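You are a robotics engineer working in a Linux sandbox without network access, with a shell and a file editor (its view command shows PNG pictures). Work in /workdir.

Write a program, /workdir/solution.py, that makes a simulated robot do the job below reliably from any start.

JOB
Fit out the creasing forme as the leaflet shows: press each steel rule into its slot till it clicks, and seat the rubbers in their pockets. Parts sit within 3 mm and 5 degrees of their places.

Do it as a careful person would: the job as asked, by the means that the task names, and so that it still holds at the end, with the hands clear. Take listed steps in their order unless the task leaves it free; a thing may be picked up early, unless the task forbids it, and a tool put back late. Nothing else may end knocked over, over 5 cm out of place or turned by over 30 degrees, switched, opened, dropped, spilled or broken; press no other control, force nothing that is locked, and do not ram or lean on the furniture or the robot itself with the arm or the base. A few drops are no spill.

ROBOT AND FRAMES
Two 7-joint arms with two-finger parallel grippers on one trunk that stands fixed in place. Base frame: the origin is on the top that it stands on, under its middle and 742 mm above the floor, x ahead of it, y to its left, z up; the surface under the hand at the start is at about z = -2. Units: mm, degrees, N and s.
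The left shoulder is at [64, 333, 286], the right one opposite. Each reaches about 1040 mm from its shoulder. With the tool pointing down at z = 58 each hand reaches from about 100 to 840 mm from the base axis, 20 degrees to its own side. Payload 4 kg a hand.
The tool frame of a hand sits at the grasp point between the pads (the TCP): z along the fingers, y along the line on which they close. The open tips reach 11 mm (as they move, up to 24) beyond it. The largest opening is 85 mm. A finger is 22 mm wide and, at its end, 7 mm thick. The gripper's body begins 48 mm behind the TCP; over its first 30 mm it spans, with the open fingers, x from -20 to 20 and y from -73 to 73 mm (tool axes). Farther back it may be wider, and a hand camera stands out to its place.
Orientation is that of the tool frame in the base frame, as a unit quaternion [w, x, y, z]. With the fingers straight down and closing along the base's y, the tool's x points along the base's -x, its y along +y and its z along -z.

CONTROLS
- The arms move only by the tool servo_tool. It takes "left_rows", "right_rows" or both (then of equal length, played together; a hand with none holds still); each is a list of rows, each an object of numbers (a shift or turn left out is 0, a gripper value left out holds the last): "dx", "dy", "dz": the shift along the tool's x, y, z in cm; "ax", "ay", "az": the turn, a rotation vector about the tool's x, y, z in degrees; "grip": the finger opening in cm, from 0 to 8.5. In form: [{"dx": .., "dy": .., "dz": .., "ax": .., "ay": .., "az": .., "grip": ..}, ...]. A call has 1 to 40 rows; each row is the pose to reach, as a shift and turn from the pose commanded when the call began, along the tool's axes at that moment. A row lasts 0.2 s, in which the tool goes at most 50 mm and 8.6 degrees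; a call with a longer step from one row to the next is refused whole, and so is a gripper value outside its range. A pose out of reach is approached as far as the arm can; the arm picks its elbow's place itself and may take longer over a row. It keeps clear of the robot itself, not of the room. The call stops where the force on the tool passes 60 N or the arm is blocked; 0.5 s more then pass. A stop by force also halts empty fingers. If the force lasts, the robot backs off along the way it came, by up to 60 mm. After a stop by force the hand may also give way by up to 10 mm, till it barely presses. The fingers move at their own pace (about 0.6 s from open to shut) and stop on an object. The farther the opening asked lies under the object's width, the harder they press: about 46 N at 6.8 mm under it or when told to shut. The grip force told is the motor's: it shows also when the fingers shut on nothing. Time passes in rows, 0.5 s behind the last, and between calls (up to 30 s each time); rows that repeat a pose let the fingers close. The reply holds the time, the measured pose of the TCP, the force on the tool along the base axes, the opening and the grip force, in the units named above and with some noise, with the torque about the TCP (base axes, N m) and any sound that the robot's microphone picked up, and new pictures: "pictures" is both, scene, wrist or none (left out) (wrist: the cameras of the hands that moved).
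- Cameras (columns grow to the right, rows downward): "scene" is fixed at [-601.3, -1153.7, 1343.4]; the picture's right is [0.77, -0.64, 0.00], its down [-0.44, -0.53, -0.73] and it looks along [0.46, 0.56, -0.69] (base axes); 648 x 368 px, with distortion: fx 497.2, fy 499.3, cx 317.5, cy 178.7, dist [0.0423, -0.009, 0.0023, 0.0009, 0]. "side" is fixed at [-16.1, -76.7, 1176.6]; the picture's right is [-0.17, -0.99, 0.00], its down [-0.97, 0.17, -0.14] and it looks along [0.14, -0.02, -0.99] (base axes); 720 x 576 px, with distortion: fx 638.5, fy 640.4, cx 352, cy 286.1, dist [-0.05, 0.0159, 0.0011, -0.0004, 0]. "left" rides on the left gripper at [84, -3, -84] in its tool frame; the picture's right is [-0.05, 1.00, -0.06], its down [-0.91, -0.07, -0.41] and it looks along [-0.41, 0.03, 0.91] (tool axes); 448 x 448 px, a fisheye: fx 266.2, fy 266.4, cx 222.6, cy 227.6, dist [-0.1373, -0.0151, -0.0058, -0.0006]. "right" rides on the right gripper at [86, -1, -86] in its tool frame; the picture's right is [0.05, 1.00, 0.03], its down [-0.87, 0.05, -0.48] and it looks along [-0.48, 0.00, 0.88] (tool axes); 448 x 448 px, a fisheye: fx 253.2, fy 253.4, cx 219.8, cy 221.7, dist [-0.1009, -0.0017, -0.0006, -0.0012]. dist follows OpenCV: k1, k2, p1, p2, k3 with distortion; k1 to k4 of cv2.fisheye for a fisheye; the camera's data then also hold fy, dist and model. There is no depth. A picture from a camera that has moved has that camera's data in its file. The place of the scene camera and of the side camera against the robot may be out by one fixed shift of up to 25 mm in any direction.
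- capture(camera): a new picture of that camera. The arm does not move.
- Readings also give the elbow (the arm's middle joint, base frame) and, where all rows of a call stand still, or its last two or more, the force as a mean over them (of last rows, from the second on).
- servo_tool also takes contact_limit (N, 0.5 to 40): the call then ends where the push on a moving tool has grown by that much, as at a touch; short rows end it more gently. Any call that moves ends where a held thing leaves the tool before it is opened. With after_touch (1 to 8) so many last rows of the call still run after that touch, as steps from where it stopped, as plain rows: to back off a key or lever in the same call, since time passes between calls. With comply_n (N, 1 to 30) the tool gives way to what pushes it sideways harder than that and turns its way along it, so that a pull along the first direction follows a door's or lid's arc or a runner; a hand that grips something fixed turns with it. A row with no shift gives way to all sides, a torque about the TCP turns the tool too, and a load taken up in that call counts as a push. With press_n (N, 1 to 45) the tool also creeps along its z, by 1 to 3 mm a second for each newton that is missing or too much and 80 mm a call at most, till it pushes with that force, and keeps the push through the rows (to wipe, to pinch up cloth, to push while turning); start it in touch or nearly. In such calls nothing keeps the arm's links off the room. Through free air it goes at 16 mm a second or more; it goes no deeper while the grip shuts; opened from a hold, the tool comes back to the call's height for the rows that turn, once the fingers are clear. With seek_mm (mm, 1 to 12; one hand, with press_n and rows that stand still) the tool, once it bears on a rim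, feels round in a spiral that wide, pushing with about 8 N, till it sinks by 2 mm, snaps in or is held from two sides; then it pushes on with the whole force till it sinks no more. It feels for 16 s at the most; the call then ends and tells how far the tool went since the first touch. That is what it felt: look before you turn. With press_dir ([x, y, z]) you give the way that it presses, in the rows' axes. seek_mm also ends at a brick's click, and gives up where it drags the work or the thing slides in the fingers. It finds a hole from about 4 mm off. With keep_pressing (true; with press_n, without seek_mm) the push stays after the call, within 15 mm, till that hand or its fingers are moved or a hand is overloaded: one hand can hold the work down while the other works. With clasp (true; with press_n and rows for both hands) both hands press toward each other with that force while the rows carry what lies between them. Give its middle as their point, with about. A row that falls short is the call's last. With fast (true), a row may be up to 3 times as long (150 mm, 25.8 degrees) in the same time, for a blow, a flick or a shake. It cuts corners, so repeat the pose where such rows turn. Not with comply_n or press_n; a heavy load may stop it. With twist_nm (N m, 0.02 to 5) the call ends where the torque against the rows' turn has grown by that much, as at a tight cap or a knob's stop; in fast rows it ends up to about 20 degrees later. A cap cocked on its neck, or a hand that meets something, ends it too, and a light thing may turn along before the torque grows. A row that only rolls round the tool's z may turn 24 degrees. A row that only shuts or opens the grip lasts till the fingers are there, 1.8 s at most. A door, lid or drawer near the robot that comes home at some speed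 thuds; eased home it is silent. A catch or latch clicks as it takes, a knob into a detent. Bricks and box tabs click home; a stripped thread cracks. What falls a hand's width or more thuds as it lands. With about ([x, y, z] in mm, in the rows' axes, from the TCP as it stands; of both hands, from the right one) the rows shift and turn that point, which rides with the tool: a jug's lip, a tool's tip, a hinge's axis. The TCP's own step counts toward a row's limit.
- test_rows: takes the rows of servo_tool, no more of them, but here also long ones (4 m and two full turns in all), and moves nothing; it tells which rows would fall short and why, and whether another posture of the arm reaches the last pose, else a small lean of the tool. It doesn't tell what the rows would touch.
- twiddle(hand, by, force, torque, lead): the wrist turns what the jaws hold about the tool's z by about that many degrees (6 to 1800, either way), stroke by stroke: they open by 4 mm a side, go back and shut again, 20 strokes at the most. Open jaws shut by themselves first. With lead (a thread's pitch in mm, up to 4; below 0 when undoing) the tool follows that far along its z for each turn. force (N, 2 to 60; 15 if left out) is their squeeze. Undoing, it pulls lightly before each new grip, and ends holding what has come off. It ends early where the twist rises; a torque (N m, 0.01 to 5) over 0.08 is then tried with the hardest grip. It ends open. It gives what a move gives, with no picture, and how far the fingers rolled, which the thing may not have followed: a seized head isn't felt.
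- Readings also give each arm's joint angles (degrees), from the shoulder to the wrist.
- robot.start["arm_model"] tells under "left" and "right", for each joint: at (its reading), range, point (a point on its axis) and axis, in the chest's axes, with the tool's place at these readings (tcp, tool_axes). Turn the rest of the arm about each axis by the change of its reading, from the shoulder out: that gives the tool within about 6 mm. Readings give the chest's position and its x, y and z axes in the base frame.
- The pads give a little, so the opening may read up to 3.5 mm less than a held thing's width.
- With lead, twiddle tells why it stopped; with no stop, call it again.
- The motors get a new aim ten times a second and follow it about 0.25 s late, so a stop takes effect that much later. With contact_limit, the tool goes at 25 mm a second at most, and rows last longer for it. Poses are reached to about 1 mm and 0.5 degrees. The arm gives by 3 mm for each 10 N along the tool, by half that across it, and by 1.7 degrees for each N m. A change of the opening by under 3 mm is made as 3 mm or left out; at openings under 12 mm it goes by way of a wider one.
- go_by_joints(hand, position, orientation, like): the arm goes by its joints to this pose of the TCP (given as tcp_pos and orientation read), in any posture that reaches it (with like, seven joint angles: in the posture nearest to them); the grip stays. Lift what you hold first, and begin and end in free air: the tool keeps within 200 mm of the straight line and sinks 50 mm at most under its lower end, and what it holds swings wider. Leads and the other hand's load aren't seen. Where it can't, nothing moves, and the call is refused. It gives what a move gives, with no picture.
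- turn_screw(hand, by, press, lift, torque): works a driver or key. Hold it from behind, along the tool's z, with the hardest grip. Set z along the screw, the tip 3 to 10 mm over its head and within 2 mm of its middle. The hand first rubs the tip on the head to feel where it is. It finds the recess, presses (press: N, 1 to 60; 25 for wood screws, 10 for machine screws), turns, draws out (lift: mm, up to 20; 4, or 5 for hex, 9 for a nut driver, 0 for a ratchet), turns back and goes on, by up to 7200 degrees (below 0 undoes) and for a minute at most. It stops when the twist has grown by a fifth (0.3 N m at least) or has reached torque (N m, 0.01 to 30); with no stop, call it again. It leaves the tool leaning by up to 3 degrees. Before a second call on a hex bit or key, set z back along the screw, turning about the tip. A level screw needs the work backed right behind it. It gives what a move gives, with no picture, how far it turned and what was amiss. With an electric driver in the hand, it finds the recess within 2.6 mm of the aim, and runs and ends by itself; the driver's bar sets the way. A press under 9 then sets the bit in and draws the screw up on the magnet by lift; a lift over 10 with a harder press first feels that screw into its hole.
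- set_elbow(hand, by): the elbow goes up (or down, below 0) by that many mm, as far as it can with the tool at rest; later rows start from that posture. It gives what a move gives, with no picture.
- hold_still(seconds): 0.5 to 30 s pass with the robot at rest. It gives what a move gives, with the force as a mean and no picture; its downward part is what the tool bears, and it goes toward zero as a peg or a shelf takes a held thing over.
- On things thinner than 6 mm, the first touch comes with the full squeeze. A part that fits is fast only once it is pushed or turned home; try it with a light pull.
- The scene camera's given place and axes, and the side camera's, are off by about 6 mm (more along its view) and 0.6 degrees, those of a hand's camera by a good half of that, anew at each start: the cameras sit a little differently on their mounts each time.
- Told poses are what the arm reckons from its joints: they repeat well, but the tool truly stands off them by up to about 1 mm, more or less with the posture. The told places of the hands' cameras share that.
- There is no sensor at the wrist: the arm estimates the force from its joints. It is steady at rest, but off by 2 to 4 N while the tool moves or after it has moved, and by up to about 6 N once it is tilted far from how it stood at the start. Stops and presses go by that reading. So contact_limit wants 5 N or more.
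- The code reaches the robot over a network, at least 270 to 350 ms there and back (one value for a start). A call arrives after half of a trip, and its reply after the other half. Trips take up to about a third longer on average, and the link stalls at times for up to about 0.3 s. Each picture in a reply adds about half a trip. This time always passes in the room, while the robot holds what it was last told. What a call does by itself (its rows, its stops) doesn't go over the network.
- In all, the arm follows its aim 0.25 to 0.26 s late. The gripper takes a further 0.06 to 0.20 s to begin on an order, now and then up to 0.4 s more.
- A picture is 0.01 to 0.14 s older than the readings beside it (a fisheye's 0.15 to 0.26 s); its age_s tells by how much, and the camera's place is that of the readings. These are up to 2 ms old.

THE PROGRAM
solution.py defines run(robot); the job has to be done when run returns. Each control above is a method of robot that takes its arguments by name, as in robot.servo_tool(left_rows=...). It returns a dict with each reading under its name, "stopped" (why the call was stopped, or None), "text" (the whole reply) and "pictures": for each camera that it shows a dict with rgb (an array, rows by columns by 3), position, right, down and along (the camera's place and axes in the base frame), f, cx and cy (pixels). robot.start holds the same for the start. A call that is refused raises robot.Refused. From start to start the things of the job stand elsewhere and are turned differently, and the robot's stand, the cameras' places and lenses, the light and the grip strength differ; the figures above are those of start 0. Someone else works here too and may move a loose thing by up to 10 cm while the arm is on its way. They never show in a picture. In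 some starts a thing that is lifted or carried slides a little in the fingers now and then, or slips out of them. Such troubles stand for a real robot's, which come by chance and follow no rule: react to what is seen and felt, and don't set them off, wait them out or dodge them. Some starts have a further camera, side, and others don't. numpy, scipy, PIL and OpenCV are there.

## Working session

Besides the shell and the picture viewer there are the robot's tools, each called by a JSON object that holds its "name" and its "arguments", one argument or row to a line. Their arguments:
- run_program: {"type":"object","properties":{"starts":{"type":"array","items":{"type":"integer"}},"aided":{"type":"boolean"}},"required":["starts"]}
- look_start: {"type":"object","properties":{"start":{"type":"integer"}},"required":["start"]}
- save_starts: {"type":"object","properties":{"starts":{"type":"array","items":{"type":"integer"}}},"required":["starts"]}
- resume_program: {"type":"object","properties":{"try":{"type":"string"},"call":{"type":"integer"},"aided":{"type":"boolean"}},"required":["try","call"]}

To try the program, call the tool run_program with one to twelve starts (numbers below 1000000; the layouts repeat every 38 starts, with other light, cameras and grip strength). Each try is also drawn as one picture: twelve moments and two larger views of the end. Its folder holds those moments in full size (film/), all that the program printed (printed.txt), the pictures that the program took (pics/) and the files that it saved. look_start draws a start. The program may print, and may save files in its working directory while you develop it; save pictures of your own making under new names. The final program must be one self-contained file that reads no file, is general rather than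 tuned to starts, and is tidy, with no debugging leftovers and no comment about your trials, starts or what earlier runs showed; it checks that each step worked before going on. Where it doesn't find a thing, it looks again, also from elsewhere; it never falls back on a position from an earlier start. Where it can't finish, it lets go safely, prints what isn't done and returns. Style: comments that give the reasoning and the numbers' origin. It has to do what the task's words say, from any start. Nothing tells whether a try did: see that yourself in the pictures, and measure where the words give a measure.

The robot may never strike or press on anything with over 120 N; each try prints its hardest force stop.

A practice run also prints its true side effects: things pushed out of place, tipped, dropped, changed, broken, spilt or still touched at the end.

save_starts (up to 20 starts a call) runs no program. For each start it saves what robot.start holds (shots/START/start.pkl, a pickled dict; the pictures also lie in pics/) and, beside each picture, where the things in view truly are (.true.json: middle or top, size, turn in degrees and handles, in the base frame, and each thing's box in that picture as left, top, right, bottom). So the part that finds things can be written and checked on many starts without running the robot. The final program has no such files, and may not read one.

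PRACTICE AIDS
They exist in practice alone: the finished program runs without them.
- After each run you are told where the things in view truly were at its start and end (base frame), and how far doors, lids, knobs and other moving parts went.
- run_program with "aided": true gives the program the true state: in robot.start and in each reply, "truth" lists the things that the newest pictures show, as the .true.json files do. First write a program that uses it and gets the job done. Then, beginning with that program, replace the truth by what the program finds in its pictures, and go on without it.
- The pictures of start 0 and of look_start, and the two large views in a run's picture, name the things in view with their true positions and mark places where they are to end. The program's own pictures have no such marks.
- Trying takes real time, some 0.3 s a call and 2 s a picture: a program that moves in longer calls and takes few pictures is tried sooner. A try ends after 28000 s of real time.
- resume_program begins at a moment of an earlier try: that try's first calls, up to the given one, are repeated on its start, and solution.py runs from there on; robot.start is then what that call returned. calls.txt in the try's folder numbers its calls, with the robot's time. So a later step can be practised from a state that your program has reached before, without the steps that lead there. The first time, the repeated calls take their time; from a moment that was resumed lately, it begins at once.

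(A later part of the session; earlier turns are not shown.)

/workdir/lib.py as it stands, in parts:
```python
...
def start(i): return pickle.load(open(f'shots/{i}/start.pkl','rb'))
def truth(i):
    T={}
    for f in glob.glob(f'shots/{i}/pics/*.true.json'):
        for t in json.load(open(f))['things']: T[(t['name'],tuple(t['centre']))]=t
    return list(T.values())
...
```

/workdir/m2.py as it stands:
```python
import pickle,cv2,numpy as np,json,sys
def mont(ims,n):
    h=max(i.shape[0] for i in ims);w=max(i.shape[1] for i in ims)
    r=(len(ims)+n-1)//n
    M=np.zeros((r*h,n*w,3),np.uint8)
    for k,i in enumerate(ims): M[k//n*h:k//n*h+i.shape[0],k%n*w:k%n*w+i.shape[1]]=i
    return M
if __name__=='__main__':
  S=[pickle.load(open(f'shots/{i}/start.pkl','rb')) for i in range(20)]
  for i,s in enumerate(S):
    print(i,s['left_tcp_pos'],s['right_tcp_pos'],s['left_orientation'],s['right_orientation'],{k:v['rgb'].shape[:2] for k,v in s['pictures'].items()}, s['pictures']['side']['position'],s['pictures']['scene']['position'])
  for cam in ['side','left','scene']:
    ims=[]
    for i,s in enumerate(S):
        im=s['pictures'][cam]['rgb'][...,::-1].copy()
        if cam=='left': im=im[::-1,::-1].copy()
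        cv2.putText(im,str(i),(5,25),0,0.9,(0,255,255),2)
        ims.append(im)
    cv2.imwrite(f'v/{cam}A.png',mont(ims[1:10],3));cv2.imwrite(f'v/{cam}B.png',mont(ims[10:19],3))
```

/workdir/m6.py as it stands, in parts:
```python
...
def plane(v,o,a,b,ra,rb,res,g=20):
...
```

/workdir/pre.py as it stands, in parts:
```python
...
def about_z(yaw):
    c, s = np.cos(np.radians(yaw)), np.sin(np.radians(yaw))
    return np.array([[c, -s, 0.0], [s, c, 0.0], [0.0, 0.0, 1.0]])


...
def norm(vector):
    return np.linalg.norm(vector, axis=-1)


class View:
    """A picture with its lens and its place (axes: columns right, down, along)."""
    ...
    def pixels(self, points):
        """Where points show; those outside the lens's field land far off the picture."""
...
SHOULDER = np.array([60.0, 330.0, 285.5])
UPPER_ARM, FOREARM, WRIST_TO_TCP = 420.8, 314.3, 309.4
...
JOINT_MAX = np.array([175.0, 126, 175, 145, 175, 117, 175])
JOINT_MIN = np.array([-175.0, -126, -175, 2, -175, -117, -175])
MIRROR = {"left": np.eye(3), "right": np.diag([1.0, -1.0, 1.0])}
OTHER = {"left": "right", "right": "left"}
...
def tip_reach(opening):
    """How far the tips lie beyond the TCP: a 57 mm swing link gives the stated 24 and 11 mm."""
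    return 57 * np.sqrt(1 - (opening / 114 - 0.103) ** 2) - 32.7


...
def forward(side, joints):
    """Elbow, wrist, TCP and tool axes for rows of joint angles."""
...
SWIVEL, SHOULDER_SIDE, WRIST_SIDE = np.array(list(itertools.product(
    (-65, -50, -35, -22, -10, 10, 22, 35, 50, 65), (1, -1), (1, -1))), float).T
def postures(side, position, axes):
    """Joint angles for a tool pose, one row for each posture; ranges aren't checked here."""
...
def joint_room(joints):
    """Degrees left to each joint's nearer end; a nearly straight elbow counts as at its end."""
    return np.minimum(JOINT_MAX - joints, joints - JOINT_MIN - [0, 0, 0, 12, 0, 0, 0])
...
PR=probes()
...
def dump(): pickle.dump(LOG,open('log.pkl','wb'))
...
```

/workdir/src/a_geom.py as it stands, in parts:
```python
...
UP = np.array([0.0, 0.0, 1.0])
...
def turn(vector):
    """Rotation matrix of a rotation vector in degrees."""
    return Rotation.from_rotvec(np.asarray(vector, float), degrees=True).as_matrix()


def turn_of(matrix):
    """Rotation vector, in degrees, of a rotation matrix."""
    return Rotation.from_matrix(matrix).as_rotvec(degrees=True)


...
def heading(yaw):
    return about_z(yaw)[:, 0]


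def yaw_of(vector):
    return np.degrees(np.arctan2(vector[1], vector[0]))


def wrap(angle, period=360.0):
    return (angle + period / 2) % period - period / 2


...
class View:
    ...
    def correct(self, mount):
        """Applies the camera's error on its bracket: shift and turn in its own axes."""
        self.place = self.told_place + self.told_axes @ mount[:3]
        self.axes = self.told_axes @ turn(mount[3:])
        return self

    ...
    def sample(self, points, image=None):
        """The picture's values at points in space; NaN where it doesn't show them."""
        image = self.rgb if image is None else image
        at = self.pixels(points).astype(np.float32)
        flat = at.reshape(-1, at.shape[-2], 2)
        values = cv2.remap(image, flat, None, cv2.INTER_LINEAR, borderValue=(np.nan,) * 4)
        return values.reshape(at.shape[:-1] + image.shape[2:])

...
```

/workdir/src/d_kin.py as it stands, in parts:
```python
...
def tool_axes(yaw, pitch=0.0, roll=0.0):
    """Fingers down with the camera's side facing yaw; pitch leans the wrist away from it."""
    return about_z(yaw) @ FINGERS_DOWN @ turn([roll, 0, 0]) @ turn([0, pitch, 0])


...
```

View /workdir/v/a.png

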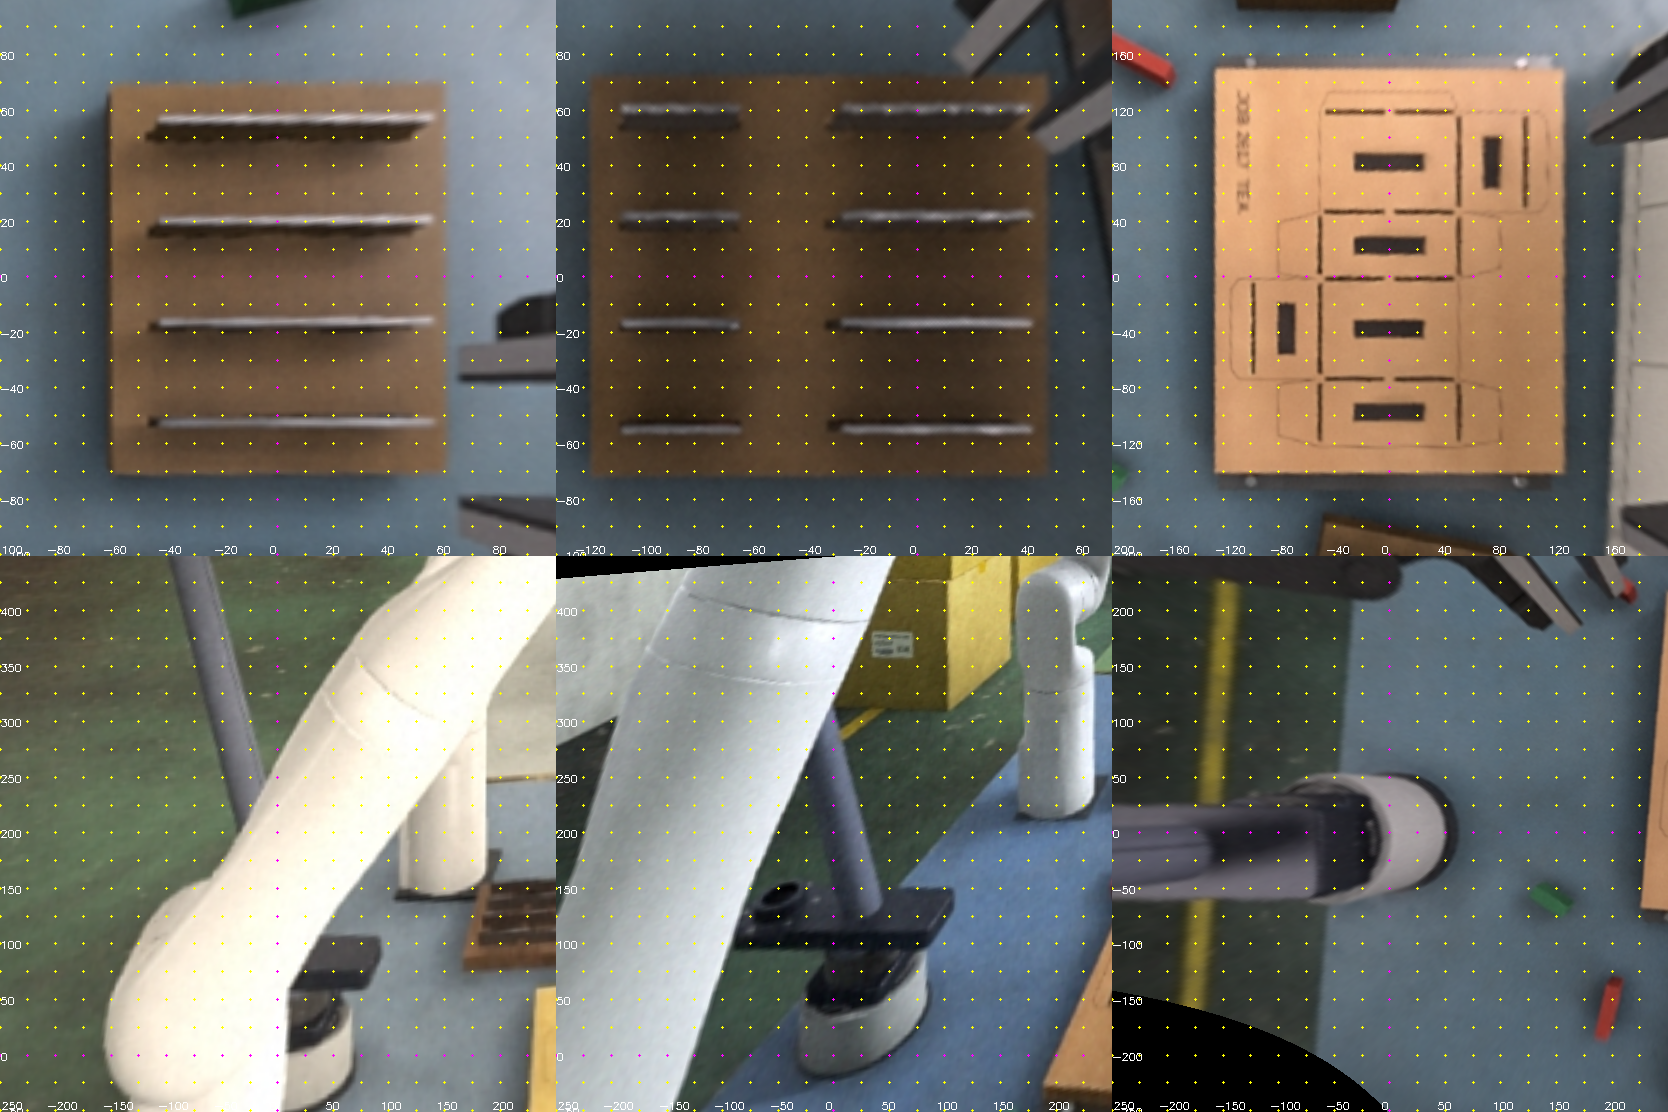

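```bash
cd /workdir; cat > m7.py <<'E'
from m6 import *
from lib import truth
np.set_printoptions(precision=1,suppress=True,linewidth=150)
D={1:((0,0),dict(BL=(241,217),BR=(356,132),TL=(160,66),PL=(173,183))),10:((648,368),dict(BR=(1071,685),BL=(1101,533),TR=(1241,596),TL=(1203,451),PR=(1198,722))),
2:((648,0),dict(BL=(1022,146),BR=(1116,235),TR=(1196,147),TL=(1072,65),PR=(1162,206))),15:((648,736),dict(BR=(871,918),BL=(835,1026),TL=(728,918),PL=(741,1025)))}
ims=[]
for i,(o,d) in D.items():
    v=View(start(i)['pictures']['scene']);T=truth(i);z=min(t['foot_top_z'][0] for t in T);s=max(t['size'][1] for t in T)/92
    def f(x):
        R=about_z(x[2]);out=[]
        for k,p in d.items():
            q=np.array({'B':[0,0,0],'T':[x[4],0,x[5]],'P':[x[6],0,0]}[k[0]])+[0,x[3]/2*(1 if k[1]=='L' else -1),0]
            out.append(v.pixels(np.r_[x[:2],z]+R@q)-np.array(p)+o)
        return np.ravel(out)
    r=least_squares(f,[520,50,90*(i==2),450,180,260,150]);print(i,round(s,3),r.x,abs(r.fun).max())
    x=r.x;R=about_z(x[2]);b=R@[x[4],0,x[5]]
    ims.append(plane(v,np.r_[x[:2],z],-R[:,1],b/norm(b),(-260,260),(-20,360),0.7))
cv2.imwrite('v/a.png',mont([ims[0],ims[2]],2))
E
python3 m7.py
```

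```text
1 0.957 [527.5  -3.8  -8.  446.5 165.4 286.4 213.1] 0.13587928753156575
10 1.043 [528.6  42.7  -4.4 473.4 158.6 274.1 201.7] 3.632545893052452
2 0.957 [616.   95.7  90.2 403.  146.4 252.6 182.5] 0.5706620899657651
15 0.946 [517.6 105.8 -11.  425.8 157.8 275.7 203.6] 0.06655675789181714
```

View /workdir/v/a.png

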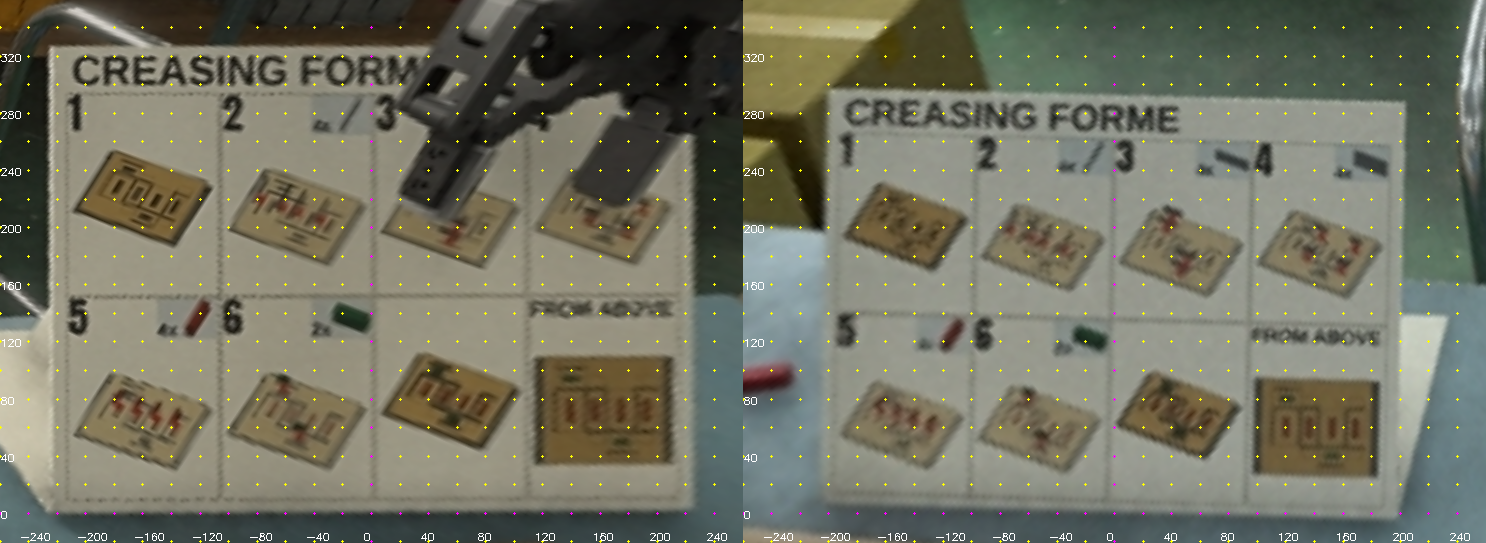

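```bash
cd /workdir; cat > src/b_forme.py <<'E'


# ---------------------------------------------------------------- the forme

# The kit at its nominal size, in mm; one common scale, measured on the forme, applies to all.
# The forme is a carton blank with panels 72 and 48 wide and 100 high. Its origin is the middle
# of the third long slot from the left, on the top face, x along that slot towards the leaflet.
SIZE = {"long": (92, 2, 23.3), "medium": (64, 2, 23.3), "short": (40, 2, 23.3),
        "red": (50, 12, 16), "green": (36, 12, 16)}
SEATS = {"long": [(0, y, 0) for y in (120, 48, 0, -72)],
         "medium": [(98, 84, 90), (50, 84, 90), (-50, -36, 90), (-98, -36, 90)],
         "short": [(50, 24, 90), (-50, 24, 90), (50, -96, 90), (-50, -96, 90)],
         "red": [(0, y, 0) for y in (84, 24, -36, -96)],
         "green": [(74, 84, 90), (-74, -36, 90)]}
RULES, RUBBERS = ("long", "medium", "short"), ("red", "green")  # the leaflet's steps 2 to 6
BOARD_THICKNESS, SLOT_DEPTH, POCKET_DEPTH = 18.0, 12.0, 3.0


def forme_probes():
    """Places where two facing edges of an opening can be measured: one row for each pair."""
    rows = []
    for kind, seats in SEATS.items():
        width = SIZE[kind][1] + 0.7
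        for seat in seats:
            along, across = heading(seat[2]), heading(seat[2] + 90)
            # A bridge parts each long slot in two.
            pieces = [(25.1, 42.8), (-25.1, 42.8)] if kind == "long" else [(0, SIZE[kind][0] + 0.8)]
            for shift, length in pieces:
                middle = np.r_[seat[:2], 0] + shift * along
                rows.append((seat, middle, along, length / 2, 0.2 * width * across))
                for step in np.linspace(6 - length / 2, length / 2 - 6, int(length // 10)):
                    rows.append((seat, middle + step * along, across, width / 2, 4 * along))
    seats, *columns = zip(*rows)
    return (seats, *map(np.array, columns))


PROBE_SEAT, PROBE_MIDDLE, PROBE_NORMAL, PROBE_HALF, PROBE_BREADTH = forme_probes()


class Forme:
    def __init__(self, pose):
        self.pose = np.array(pose, float)
        self.origin, self.yaw, self.scale = self.pose[:3], self.pose[3], self.pose[4]
        self.table = self.origin[2] - BOARD_THICKNESS * self.scale

    def point(self, x, y, z=0.0):
        return self.origin + self.scale * about_z(self.yaw) @ [x, y, z]

    def size(self, kind):
        return self.scale * np.array(SIZE[kind], float)

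    def boxes(self):
        """The board, and the steel plate with its bolts that shows at both ends."""
        axes = about_z(self.yaw)
        return [Box(self.point(0, 4.5, -9), axes, self.scale * np.array([252, 292, 18])),
                Box(self.point(0, 4.5, -15), axes, self.scale * np.array([240, 314, 6]))]

    def seated(self, kind, seat):
        """Where a part is when it is home in a seat."""
        depth = SLOT_DEPTH if kind in RULES else POCKET_DEPTH
        return Box(self.point(*seat[:2], SIZE[kind][2] / 2 - depth),
                   about_z(self.yaw + seat[2]), self.size(kind))

    def measure(self, view, reach, filled=()):
        """Finds the openings' edges within reach (mm) of where this pose puts them.

        Edges count only in facing pairs at the right distance: that cancels the bias of blur
        and rejects whatever stands in front. Gives probe numbers, camera rays and mm per pixel.
        """
        axes = about_z(self.yaw)
        middle = self.origin + self.scale * PROBE_MIDDLE @ axes.T
        normal, half = PROBE_NORMAL @ axes.T, PROBE_HALF * self.scale
        breadth = np.linspace(-1, 1, 9)[:, None, None, None] * (PROBE_BREADTH @ axes.T)[:, None]
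        grain = view.grain(middle, normal)
        step = (reach + 2 * grain) / 20
        offsets = half[:, None] + np.arange(-20, 21) * step[:, None]
        grey = view.rgb @ np.float32([0.6, 0.4, 0.0])
        good, found = grain < 2.5, []
        for sign in (1, -1):
            points = middle[:, None] + sign * offsets[..., None] * normal[:, None] + breadth
            profile = np.nan_to_num(view.sample(points, grey)).mean(0)
            index, slope = steepest(profile)
            wood = np.percentile(profile[:, -1], 75)
            good &= (slope * grain / step > 0.08 * wood) & (profile[:, -1] > 0.55 * wood)
            found.append(half + (index - 20) * step)
        good &= abs(found[0] + found[1] - 2 * half) < 0.6 + 1.2 * grain
        ends = np.stack([middle + found[0][:, None] * normal, middle - found[1][:, None] * normal], 1)
        good &= [seat not in filled for seat in PROBE_SEAT]
        return np.flatnonzero(good), (ends[good] - view.place) @ view.axes, grain[good]

    def misses(self, view, measured):
        """By how many pixels the measured openings miss this pose."""
        probes, rays, grain = measured
        rays = rays @ view.axes.T
        points = (view.place + rays * (self.origin[2] - view.place[2]) / rays[..., 2:]).mean(1)
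        local = (points - self.origin) @ about_z(self.yaw) - self.scale * PROBE_MIDDLE[probes]
        return (local * PROBE_NORMAL[probes]).sum(1) / grain

    def fitted(self, view, spread, reaches, filled=()):
        """The pose that suits one picture, each of its values held to this one by a spread."""
        forme = self
        for reach in reaches:
            measured = forme.measure(view, reach, filled)
            change = robust_fit(lambda x: Forme(self.pose + x).misses(view, measured), spread)
            forme = Forme(self.pose + change)
        return forme


def spot_forme(view):
    """The forme's pose from the pattern of its six pockets in one picture, or None."""
    grid = plan_grid(13.0, 2.0)
    plan = np.nan_to_num(view.sample(grid))
    wood = cv2.morphologyEx(plan, cv2.MORPH_CLOSE, np.ones((13, 13)))
    dark = (plan[..., 0] < 0.6 * wood[..., 0]) & (wood[..., 0] > 1.15 * wood[..., 2])
    dark = ndimage.binary_opening(dark, np.ones((3, 3)))  # removes the slots
    spots = np.array([complex(*points.mean(0)[:2]) for points in blobs(dark, grid, 60, 260)])
    pockets = np.array([complex(*seat[:2]) for kind in RUBBERS for seat in SEATS[kind]])
    # As complex numbers, turn and scale are one factor.
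    for a, b in itertools.permutations(spots, 2):
        for i in range(3):
            factor = (b - a) / (pockets[i + 1] - pockets[i])
            if 0.85 < abs(factor) < 1.17:
                apart = abs(a + factor * (pockets - pockets[i])[:, None] - spots)
                seen = apart.min(1) < 7
                if seen.sum() >= 5:
                    factor, origin = np.polyfit(pockets[seen], spots[apart.argmin(1)[seen]], 1)
                    rough = Forme([origin.real, origin.imag, 13.0, np.angle(factor, True), abs(factor)])
                    return rough.fitted(view, [3, 3, 0.1, 1, 0.02], (3, 1.5))
    return None


def calibrate(views, forme, height_spread):
    """Solves for a hand camera's mounting error and the forme's pose together.

    Pictures from different places and turns of the hand only agree for the right mounting.
    """
    # Mounting spreads are the stated ones: about 3.5 mm (more along the view) and 0.35 degrees.
    spread = [3.5, 3.5, 5, 0.35, 0.35, 0.35, 10, 10, height_spread, 2, 0.03]
    change = np.zeros(11)
    for first in (True, False):
        guess, measured = Forme(forme.pose + change[6:]), []
        for view in views:
            view.correct(change[:6])
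            own = spot_forme(view) if first else guess
            if own is not None:
                own = own.fitted(view, [1, 1, 1, 0.2, 0.002], (2.5,))
                measured.append((view, own.measure(view, 1.5)))
        if not measured:
            return None

        def misses(x):
            return np.concatenate([Forme(forme.pose + x[6:]).misses(view.correct(x[:6]), edges)
                                   for view, edges in measured])
        change = robust_fit(misses, spread)
    left = misses(change)
    debug("calibration", change, len(left), np.median(abs(left)), [len(e[0]) for v, e in measured])
    return (change[:6], Forme(forme.pose + change[6:])) if (abs(left) < 0.7).sum() > 200 else None
E
cat >> src/a_geom.py <<'E'


class Box:
    """A cuboid: a part, a rack or an obstacle."""

    def __init__(self, centre, axes, size):
        self.centre, self.axes, self.size = np.array(centre, float), axes, np.array(size, float)
        self.yaw = yaw_of(axes[:, 0])
        self.top = self.centre[2] + abs(axes[2]) @ self.size / 2

    def local(self, points):
        return (points - self.centre) @ self.axes

    def distance(self, points):
        """Distance from the surface, below zero inside."""
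        beyond = abs(self.local(points)) - self.size / 2
        return norm(np.maximum(beyond, 0)) + np.minimum(beyond.max(-1), 0)

    def hides(self, eye, points, margin=0.0):
        """Whether the sight lines from the eye to the points pass through the box."""
        start, way = self.local(eye), (points - eye) @ self.axes + 1e-9
        edge = np.sign(way) * (self.size / 2 + margin)
        enter, leave = ((-edge - start) / way).max(-1), ((edge - start) / way).min(-1)
        return np.maximum(enter, 0) < np.minimum(leave, 1)

    def moved(self, shift, yaw=0.0):
        return Box(self.centre + shift, about_z(yaw) @ self.axes, self.size)


class Rod:
    """A cylinder with round ends, as an obstacle."""

    def __init__(self, start, end, radius):
        self.start, self.way, self.radius = np.array(start, float), np.subtract(end, start), radius

    def distance(self, points):
        share = np.clip((points - self.start) @ self.way / (self.way @ self.way), 0, 1)
        return norm(points - self.start - share[..., None] * self.way) - self.radius


def plan_grid(z, step, xs=(-80, 1080), ys=(-850, 850)):
    """Points of a level plane; by default all of the bench that the hands reach."""
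    x, y = np.meshgrid(np.arange(*xs, step), np.arange(*ys, step), indexing="ij")
    return np.stack([x, y, np.full(x.shape, z)], -1)


def blobs(mask, grid, least, most):
    """The grid points of each connected patch whose number of cells is in the range."""
    labels, _ = ndimage.label(mask)
    patches = (grid[cut][labels[cut] == n] for n, cut in enumerate(ndimage.find_objects(labels), 1))
    return [points for points in patches if least <= len(points) <= most]


def steepest(profiles):
    """For each row, where it rises most (to a fraction of a sample) and its slope there."""
    slopes = ndimage.gaussian_filter1d(profiles, 2.5, axis=1, order=1, mode="nearest")
    last = slopes.shape[1] - 1
    peak = np.clip(slopes.argmax(1), 1, last - 1)
    before, top, after = (slopes[np.arange(len(slopes)), peak + k] for k in (-1, 0, 1))
    fraction = np.clip(0.5 * (before - after) / np.minimum(before - 2 * top + after, -1e-6), -1, 1)
    return peak + fraction, top * ((peak > 2) & (peak < last - 2))


def robust_fit(misses, spread, noise=0.4):
    """The change, of about the given spreads, that best removes misses in spite of outliers."""
    spread = np.array(spread, float)

    def terms(x, tolerance):
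        miss = misses(x * spread) / tolerance
        return np.r_[np.sign(miss) * np.sqrt(np.log1p(miss ** 2)), x]
    x = np.zeros(len(spread))
    for tolerance in (5 * noise, noise):
        x = least_squares(terms, x, args=(tolerance,), xtol=1e-4, ftol=1e-5).x
    return x * spread
E
cat > src/e_arm.py <<'E'


# The robot's fixed parts, measured in its pictures: both arm columns with their shoulders and
# foot plates, and the camera mast's foot, bracket and pole.
FIXTURES = [Rod([0, 0, -40], [0, 0, 30], 57), Box([-5, 0, 80], np.eye(3), [170, 56, 70]),
            Rod([5, 0, 110], [-175, 0, 950], 22)]
for column_y in (330, -330):
    FIXTURES += [Rod([60, column_y, -40], [60, column_y, 200], 47),
                 Box([60, column_y, -10], np.eye(3), [100, 100, 24])]
SHOULDERS = {side: Rod((SHOULDER - 35 * UP) @ mirror, SHOULDER @ mirror, 66)
             for side, mirror in MIRROR.items()}


def finger_balls(opening):
    """Balls (x, y, z, radius in the tool frame) that fill out the ends of both fingers."""
    half, tip = opening / 2, tip_reach(opening)
    balls = [(x, half + 3.5, tip - 3, 3.5) for x in (-8.5, -3, 3, 8.5)]
    balls += [(x, half + 7, tip - back, 7) for x in (-4.5, 4.5) for back in (14, 24, 34)]
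    return np.array([(x, sign * y, z, r) for x, y, z, r in balls for sign in (1, -1)])


def hand_balls(opening):
    """The same for finger links, palm, wrist and the two cameras on it."""
    half, tip = opening / 2, tip_reach(opening)
    pairs = [(0, half + 7, tip - 28, 12), (0, half + 20, tip - 55, 18), (0, 44 + half / 4, -57, 18),
             (0, 47, -85, 18), (0, 18, -68, 20), (55, 22, -160, 24)]
    balls = [(x, sign * y, z, r) for x, y, z, r in pairs for sign in (1, -1)]
    balls += [(0, 0, -112, 42), (0, 0, -155, 46), (0, 0, -205, 45), (0, 0, -260, 48),
              (0, 0, -WRIST_TO_TCP, 56), (90, 0, -96, 26), (58, 0, -108, 16)]
    return np.array(balls)


def clearance(balls, position, axes, obstacles):
    """Least distance from balls that ride on a tool pose (or rows of poses) to obstacles."""
    centres = np.asarray(position)[..., None, :] + balls[:, :3] @ np.swapaxes(axes, -1, -2)
    return np.min([(thing.distance(centres) - balls[:, 3]).min(-1) for thing in obstacles], 0)


class Trouble(Exception):
    """A step didn't work out."""


class Arm:
    """One arm with its hand and camera. Its owner supplies the room's obstacles."""

    def __init__(self, robot, side, cell):
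        self.robot, self.side, self.cell = robot, side, cell
        self.mount = np.zeros(6)
        self.forme = None  # the forme as this arm reckons it, once its camera is calibrated
        self.aim = None
        self.parked = False
        self.note(robot.start)

    def note(self, reply):
        """Takes in the readings. The aim is kept only while the tool really stands there."""
        w, x, y, z = reply[self.side + "_orientation"]
        self.position = np.array(reply[self.side + "_tcp_pos"])
        self.axes = Rotation.from_quat([x, y, z, w]).as_matrix()
        self.joints = np.array(reply[self.side + "_joint angles"])
        self.opening = max(reply[self.side + "_finger_gap"], 0.0)
        self.force = np.array(reply[self.side + "_ft_force"])
        if self.aim is None or reply["stopped"] or not self.is_at(*self.aim, 1.0, 0.5):
            self.aim = self.position, self.axes
        debug_reply(self, reply)
        return reply

    def is_at(self, position, axes, mm, degrees):
        return norm(self.position - position) < mm and norm(turn_of(self.axes.T @ axes)) < degrees

    def play(self, rows, **options):
        return self.note(self.robot.servo_tool(**{self.side + "_rows": rows}, **options))

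    def move(self, position, axes=None, step=20.0, **options):
        """Goes straight to a pose, by step mm in each row."""
        start, start_axes = self.aim
        axes = start_axes if axes is None else axes
        shift, swing = (position - start) @ start_axes, turn_of(start_axes.T @ axes)
        count = int(np.clip(np.ceil(max(norm(shift) / step, norm(swing) / 6)), 1, 40))
        whole = np.r_[shift / 10, swing]
        rows = [dict(zip(("dx", "dy", "dz", "ax", "ay", "az"), (whole * k / count).tolist()))
                for k in range(1, count + 1)]
        self.aim, self.parked = (np.array(position, float), axes), False
        return self.play(rows, **options)

    def settle(self, position, axes, step=20.0, **options):
        """Goes straight to a pose and makes sure of it: falling short isn't told as a stop."""
        for _ in range(3):
            if self.move(position, axes, step, **options)["stopped"]:
                raise Trouble("the hand met something on its way")
            if self.is_at(position, axes, 1.0, 0.5):
                return
        if not self.is_at(position, axes, 2.0, 1.2):
            raise Trouble("the arm falls short of a pose")

    def grip(self, opening):
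        self.play([{"grip": float(np.clip(opening / 10, 0, 8.5))}] * 2)

    def press(self, force, rows=5, **options):
        """Pushes straight down with a force, however the tool leans."""
        self.aim = None
        return self.play([{}] * rows, press_n=force, press_dir=(-self.axes[2]).tolist(), **options)

    def look(self):
        picture = self.robot.capture(camera=self.side)["pictures"][self.side]
        debug_picture(self, picture)
        return View(picture).correct(self.mount)

    def body(self):
        """This arm as an obstacle to the other one, or to a line of sight."""
        elbow, wrist, tcp, _ = forward(self.side, self.joints)
        return [SHOULDERS[self.side], Rod(SHOULDER @ MIRROR[self.side], elbow, 55),
                Rod(elbow, wrist, 55), Rod(wrist, tcp + 0.25 * (wrist - tcp), 105)]

    def room_around(self, joints, balls, room):
        """Least distance of this arm, at rows of joint angles, from the robot and the room."""
        elbow, wrist, tcp, axes = forward(self.side, joints)
        foreign = room + self.cell.arms[OTHER[self.side]].body()
        hand = clearance(balls, tcp, axes, foreign + FIXTURES + [SHOULDERS[self.side]])
        shoulder = SHOULDER @ MIRROR[self.side]
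        links = np.stack([shoulder + t * (elbow - shoulder) for t in (0.4, 0.6, 0.8, 1.0)]
                         + [elbow + t * (wrist - elbow) for t in (0.25, 0.5, 0.75)])
        arm = np.min([thing.distance(links) for thing in foreign + FIXTURES[:3]], (0, 1)) - 65
        return np.minimum(hand, arm)

    def posture_for(self, positions, axes, opening):
        """The easiest posture that serves all positions: (cost, joints at the first) or None."""
        joints = np.array([postures(self.side, position, axes) for position in positions])
        slack = joint_room(joints).min(0)
        usable = (slack.min(1) > 2) & (np.ptp(joints, axis=0).max(1) < 75)
        if not usable.any():
            return None
        joints, slack = joints[:, usable], slack[usable]
        free = self.room_around(joints, hand_balls(opening), self.cell.tall_things()).min(0)
        cost = (np.maximum(0, 1 - slack / [25, 15, 25, 10, 25, 15, 25]) ** 2).sum(1) * 3
        cost += 6 * np.maximum(0, 1 - free / 35) ** 2 + (SWIVEL[usable] / 70) ** 2
        # A straight shoulder or wrist makes the joints spin for a small move of the tool.
        cost += np.maximum(0, 1 - abs(joints[..., [1, 5]]).min(0) / 18).sum(1) * 2
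        cost += abs(joints[0] - self.joints)[:, :6].max(1) / 300 + abs(joints[0, :, 2]) / 300
        cost[free < 4] = np.inf
        best = cost.argmin()
        return (cost[best], joints[0, best]) if np.isfinite(cost[best]) else None

    def route(self, goal):
        """Joint angles to pass through so that hand and load stay clear of everything."""
        tip = tip_reach(self.opening)
        balls = np.vstack([hand_balls(self.opening), [(x, 0, tip + 4, 18) for x in (-35, 0, 35)]])
        room = self.cell.tall_things() + [self.cell.low_things()]

        def free(corners):
            path = np.vstack([np.linspace(a, b, int(abs(b - a).max() / 3) + 2)
                              for a, b in zip(corners, corners[1:])])
            return self.room_around(path, balls, room).min()

        def raised(joints, share):
            """Part of the way to an upright upper arm with the hand hanging high."""
            high = joints * [1, 0, 1, 0, 1, 0, 1] + [0, 0, 0, 80, 0, 95 * np.sign(joints[5]), 0]
            return joints + share * (high - joints)
        wanted = min(20, self.room_around(np.array([self.joints, goal]), balls, room).min() - 3)
        chance = np.random.default_rng(0)
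        for scatter in [0] + [25] * 12:
            for first, second in sorted(itertools.product((0, 0.25, 0.5, 1), repeat=2), key=sum):
                detour = chance.normal(0, scatter, (2, 7))
                vias = np.array([raised(self.joints, first), raised(goal, second)]) + detour
                corners = [self.joints, *np.clip(vias, JOINT_MIN, JOINT_MAX), goal]
                if free(corners) >= wanted:
                    debug("route", first, second, scatter, wanted)
                    return corners
        raise Trouble("no clear way for the arm")

    def travel(self, goal):
        """Goes to a posture by the joints, in legs on which the tool keeps near a straight line."""
        corners = self.route(goal)
        self.parked = False
        for start, end in zip(corners, corners[1:]):
            if abs(end - start).max() > 1:
                self.leg(start, end)

    def leg(self, start, end):
        _, _, path, axes = forward(self.side, np.linspace(start, end, 13))
        off_line = Rod(path[0], path[-1] + 1e-3, 0).distance(path).max()
        if off_line > 90 or path[:, 2].min() < min(path[0, 2], path[-1, 2]) - 30:
            self.leg(start, (start + end) / 2)
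            self.leg((start + end) / 2, end)
            return
        x, y, z, w = Rotation.from_matrix(axes[-1]).as_quat().tolist()
        reply = self.robot.go_by_joints(hand=self.side, position=path[-1].tolist(),
                                        orientation=[w, x, y, z], like=end.tolist())
        self.aim = path[-1], axes[-1]
        if self.note(reply)["stopped"] or not self.is_at(path[-1], axes[-1], 8, 4):
            raise Trouble("the arm was stopped on its way")
        if abs(self.joints - end).max() > 25: debug("OTHER POSTURE", end, self.joints)
E
cat > dbg.py <<'E'
import pickle as _pk, time as _time, inspect as _insp
np.set_printoptions(precision=2,suppress=True,linewidth=200)
_PICS=[];_TRUTH=[None]
def debug(*a): print('#',*a)
def _who(): return '<'.join(f.function for f in _insp.stack(0)[2:7] if f.function not in('note','play','look','<module>','run'))
def debug_reply(arm,r):
    if r.get('truth'): _TRUTH[0]=r['truth']
    print(' ',r['clock'],arm.side[0],_who(),arm.position,'y%.1f t%.0f'%(yaw_of(arm.axes[:,0]),np.degrees(np.arccos(min(1,-arm.axes[2,2])))),'g',arm.opening,'F',arm.force,(r['stopped'] or '')[:90],r.get('heard') or '')
def debug_picture(arm,p):
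    _PICS.append(dict(side=arm.side,pic=p,mount=arm.mount.copy(),who=_who(),position=arm.position,axes=arm.axes,opening=arm.opening,forme=None if arm.forme is None else arm.forme.pose));print('  picture',len(_PICS)-1,_who())
def debug_dump(**k): _pk.dump(dict(pics=_PICS,**k),open('log.pkl','wb'))
E
cat > t_spot.py <<'E'
for f in ['src/a_geom.py','dbg.py','src/b_forme.py']: exec(open(f).read())
from lib import start,truth
import time
for i in list(range(28))+[38,39,40,42,52,78]:
    s=start(i);o=[];t=time.time()
    for c,p in s['pictures'].items():
        v=View(p);F=spot_forme(v)
        if F: o.append(f"{c[:2]} {F.pose[0]:.0f} {F.pose[1]:.0f} {F.pose[3]:.1f} {F.pose[4]:.3f} n{len(F.measure(v,1.5)[0])}")
    print(i,round(max(t['size'][1] for t in truth(i))/92,3),' | '.join(o),round(time.time()-t,1))
E
python3 t_spot.py
```

```text
0 1.065 le 280 -76 -1.8 1.061 n120 | si 281 -57 -1.7 1.080 n120 0.3
1 0.957 sc 364 75 -5.0 0.948 n52 | ri 355 51 -4.6 0.935 n107 | le 357 55 -5.2 0.939 n118 | si 363 67 -4.3 0.949 n120 0.4
2 0.957 sc 480 -59 84.6 0.978 n0 | ri 513 -50 83.9 0.972 n65 | le 514 -56 83.8 0.962 n112 | si 510 -52 84.3 0.962 n120 0.4
3 1.054 sc 362 27 1.8 1.077 n0 | ri 344 29 2.0 1.061 n84 | le 345 22 1.7 1.051 n120 | si 357 25 1.8 1.060 n120 0.4
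4 1.033 sc 351 79 -4.0 1.037 n0 | ri 352 92 -4.3 1.046 n120 | si 354 78 -4.5 1.042 n120 0.4
5 0.946 sc 348 -17 -0.4 0.953 n51 | ri 347 -12 -0.5 0.948 n85 | le 351 -8 -0.8 0.921 n120 | si 350 -23 -0.9 0.951 n120 0.4
6 0.935 sc 275 -46 -1.1 0.942 n1 | ri 287 -39 -0.6 0.934 n9 | le 284 -35 -0.6 0.942 n95 | si 294 -32 -0.4 0.942 n120 0.4
7 1.033 ri 303 -91 -5.3 1.037 n62 | le 311 -90 -5.1 1.020 n80 | si 308 -73 -5.4 1.033 n120 0.4
8 0.989 sc 309 25 -178.5 1.002 n0 | ri 320 13 -179.2 1.012 n102 | si 328 21 -178.5 0.997 n104 0.4
9 1.076 sc 340 -69 2.0 1.088 n0 | ri 336 -74 1.7 1.070 n112 | le 334 -24 -178.6 1.072 n84 | si 336 -80 1.4 1.082 n120 0.4
10 1.043 sc 345 100 -4.2 1.052 n32 | ri 335 62 -3.4 1.052 n114 | le 338 62 -3.8 1.041 n38 | si 361 71 -3.9 1.061 n120 0.3
11 0.957 ri 338 91 -1.7 0.981 n111 | le 342 82 -1.5 0.966 n106 | si 332 82 -1.5 0.964 n120 0.3
12 0.989 sc 335 89 6.7 1.014 n38 | le 312 74 6.6 1.016 n96 | si 343 76 6.7 1.000 n120 0.3
13 0.957 sc 332 1 2.6 0.956 n84 | ri 315 -6 3.0 0.957 n67 | le 324 -4 2.8 0.949 n88 | si 324 10 2.5 0.969 n120 0.4
14 1.011 sc 306 -125 -5.0 1.060 n2 | ri 328 -96 -5.3 1.029 n63 | le 329 -101 -5.5 1.015 n106 | si 332 -98 -4.9 1.026 n120 0.4
15 0.946 sc 354 41 -6.6 0.938 n9 | ri 327 16 -6.6 0.961 n85 | le 336 19 -6.7 0.929 n88 | si 344 11 -6.8 0.960 n120 0.3
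16 1.076 ri 284 42 -3.2 1.103 n110 | le 293 46 -3.2 1.069 n66 | si 304 54 -3.1 1.076 n120 0.3
17 0.978 ri 320 -62 -2.7 0.961 n95 | le 314 -60 -2.4 0.968 n120 | si 323 -48 -2.7 0.983 n120 0.3
18 1.043 sc 358 69 -179.7 1.040 n0 | ri 348 -6 -0.6 1.046 n101 | le 351 -8 -0.1 1.028 n113 | si 356 17 -0.0 1.047 n120 0.3
19 1.076 ri 355 61 6.7 1.065 n75 | le 356 64 6.3 1.066 n118 | si 362 54 6.5 1.078 n119 0.3
20 0.957 sc 335 -47 6.3 0.971 n1 | ri 347 -25 6.1 0.948 n120 | le 353 -22 6.1 0.936 n104 | si 347 -44 6.3 0.956 n120 0.3
21 1.065 ri 316 23 -178.7 1.063 n86 | si 318 -17 0.8 1.072 n120 0.3
22 0.924 ri 291 115 2.6 0.937 n120 | si 282 118 3.2 0.933 n120 0.3
23 0.935 sc 314 -23 5.1 0.914 n25 | ri 294 -28 4.6 0.928 n65 | le 291 -31 5.7 0.911 n114 | si 302 -28 5.0 0.937 n120 0.3
24 1.033 sc 265 22 -179.4 1.038 n27 | ri 273 -5 0.4 1.044 n114 | si 273 -20 0.2 1.045 n120 0.3
25 0.924 sc 313 43 -4.7 0.931 n16 | ri 306 52 -5.2 0.931 n53 | le 310 53 -5.2 0.904 n119 | si 311 62 -5.5 0.930 n120 0.3
26 0.957 sc 363 -15 -179.0 0.960 n0 | ri 352 -65 0.6 0.940 n92 | le 351 -63 1.1 0.947 n120 | si 357 -57 0.9 0.947 n120 0.3
27 0.946 sc 344 -11 -3.9 0.954 n0 | ri 340 0 -4.9 0.960 n120 | si 339 -11 -4.7 0.956 n118 0.3
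38 1.065 le 282 -80 -1.8 1.075 n81 | si 278 -79 -2.3 1.075 n0 0.3
39 0.957 sc 357 56 -4.7 0.960 n51 | ri 361 52 -4.9 0.923 n111 | le 350 57 -4.2 0.941 n112 | si 357 58 -4.7 0.949 n120 0.3
40 0.957 sc 493 -66 84.1 0.963 n0 | ri 515 -47 84.4 0.979 n52 | le 507 -54 83.9 0.950 n91 | si 505 -60 84.1 0.966 n120 0.3
42 1.033 sc 357 78 -4.1 1.036 n19 | ri 350 91 -4.5 1.059 n116 | si 362 87 -4.2 1.045 n120 0.3
52 1.011 le 323 -98 -5.0 1.026 n95 | si 336 -91 -5.1 1.017 n120 0.3
78 0.957 sc 522 -43 83.4 0.972 n0 | ri 513 -55 83.9 0.960 n55 | le 512 -57 84.1 0.971 n117 | si 514 -26 83.7 0.966 n120 0.3
```

```bash
cd /workdir; python3 - <<'E'
s=open('src/b_forme.py').read()
a=s.index("    # As complex numbers");b=s.index("def calibrate")
s=s[:a]+'''    # As complex numbers, turn and scale are one factor. Five pockets also match the wrong way
    # round, so the slots have the last word.
    tried, best, most = set(), None, 45
    for (a, b), i in itertools.product(itertools.permutations(spots, 2), range(3)):
        factor = (b - a) / (pockets[i + 1] - pockets[i])
        if not 0.85 < abs(factor) < 1.17:
            continue
        apart = abs(a + factor * (pockets - pockets[i])[:, None] - spots)
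        match = np.where(apart.min(1) < 7, apart.argmin(1), -1)
        if (match >= 0).sum() < 4 or tuple(match) in tried:
            continue
        tried.add(tuple(match))
        factor, origin = np.polyfit(pockets[match >= 0], spots[match[match >= 0]], 1)
        forme = Forme([origin.real, origin.imag, 13.0, np.angle(factor, True), abs(factor)])
        forme = forme.fitted(view, [3, 3, 0.1, 1, 0.02], (3, 1.5))
        count = len(forme.measure(view, 1.5)[0])
        if count > most:
            best, most = forme, count
    return best


'''+s[b:]
s=s.replace("            if own is not None:\n","            if own is not None and abs(wrap(own.yaw - forme.yaw)) < 10:\n")
open('src/b_forme.py','w').write(s)
E
python3 t_spot.py | grep -- -17[0-9]
cat > e5.py <<'E'
SURVEY = [(360, 380), (130, 150), (470, 60)]
class Cell:
    def __init__(self, robot):
        self.robot=robot
        self.arms={side:Arm(robot,side,self) for side in MIRROR}
        self.forme=None
    def tall_things(self):
        if self.forme is None: return [Box([1000,0,0],np.eye(3),[1400,3000,560])]
        f=self.forme;ax=about_z(f.yaw)@turn([0,30,0])
        return [Box(f.point(140,0,-18)+ax@[40,0,175],ax,[80,700,350]),Box([0,0,-50],np.eye(3),[4000,4000,150])]
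    def low_things(self): return Box([0,0,-50],np.eye(3),[4000,4000,180])
    def park(self,arm):
        if not arm.parked:
            m=MIRROR[arm.side]
            arm.travel(arm.posture_for([np.array([110,730,430])@m],tool_axes(83*m[1,1]),85)[1]);arm.parked=True
    def look_at(self,arm,point,distance,yaws=range(0,360,45),pitches=(15,30,45,0,-15)):
        best=None
        for pitch in pitches:
            for yaw in yaws:
                axes=tool_axes(yaw,pitch);p=point-axes@(np.array([84,0,-84])+distance*np.array([-.26,0,.966]))
                r=arm.posture_for([p],axes,85)
                if r is None: continue
                c=r[0]+abs(pitch-pitches[0])/15+abs(r[1][6]-arm.joints[6])/400
                if best is None or c<best[0]: best=c,r[1]
        if best is None: print('no view',point);return None
        arm.travel(best[1]);return arm.look()
def run(robot):
    c=Cell(robot)
    try:
        for arm in c.arms.values(): arm.move(np.r_[arm.position[:2],400],step=40)
        views=[View(p) for p in robot.start['pictures'].values()]
        for arm in c.arms.values():
            c.park(c.arms[OTHER[arm.side]])
            mine=[View(robot.start['pictures'][arm.side])]+[c.look_at(arm,np.r_[p,0]@MIRROR[arm.side],450) for p in SURVEY]
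            mine=[v for v in mine if v]
            if c.forme is None:
                c.forme=max([(len(f.measure(v,1.5)[0]),k,f) for k,v in enumerate(mine) for f in [spot_forme(v)] if f])[2]
            f=c.forme;out=yaw_of(f.origin-SHOULDER@MIRROR[arm.side])
            for (x,y),d,yaw,pitch in [((0,60),230,-110,0),((0,-60),200,0,0),((0,0),260,0,35),((0,0),200,110,0)]:
                v=c.look_at(arm,f.point(x,y),d,[out+yaw+k for k in (0,-20,20)],[pitch,pitch+15,pitch-15,pitch-50])
                if v: mine.append(v)
            arm.mount,arm.forme=calibrate(mine,f,8);print(arm.forme.pose)
            arm.grip(0)
            ax=tool_axes(out+90);p=arm.forme.point(-85,60)
            r=arm.posture_for([p+90*UP,p+24*UP],ax,0)
            if r is None: p=arm.forme.point(90,-40);r=arm.posture_for([p+90*UP,p+24*UP],ax,0)
            arm.travel(r[1]);arm.move(p+34*UP,ax);arm.move(p+14*UP,step=1,contact_limit=6)
            z=arm.position[2]-24;print('TOUCH',z-p[2]);arm.move(p+100*UP);arm.grip(85)
            arm.mount,arm.forme=calibrate(mine,Forme(np.r_[arm.forme.pose[:2],z,arm.forme.pose[3:]]),0.01);print('FORME',arm.forme.pose,arm.forme.scale)
            T=robot.start['truth']
            for name in ('long','medium'):
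                P=[t['centre'] for t in T if t['name'].startswith(name)]
                if P and (np.mean(P,0)[1]>0)==(arm.side=='left'): c.look_at(arm,np.mean(P,0),230)
            P=sorted([t['centre'] for t in T if t['name'].startswith('ej')],key=lambda p:norm(p-f.origin))
            for p in P[:3]:
                if (p[1]>0)==(arm.side=='left'): c.look_at(arm,np.array(p),220)
    finally: debug_dump(start=robot.start)
    print('.'*2500)
E
cat src/a_geom.py dbg.py src/b_forme.py src/d_kin.py src/e_arm.py e5.py > solution.py
```

```text
(no output)
```

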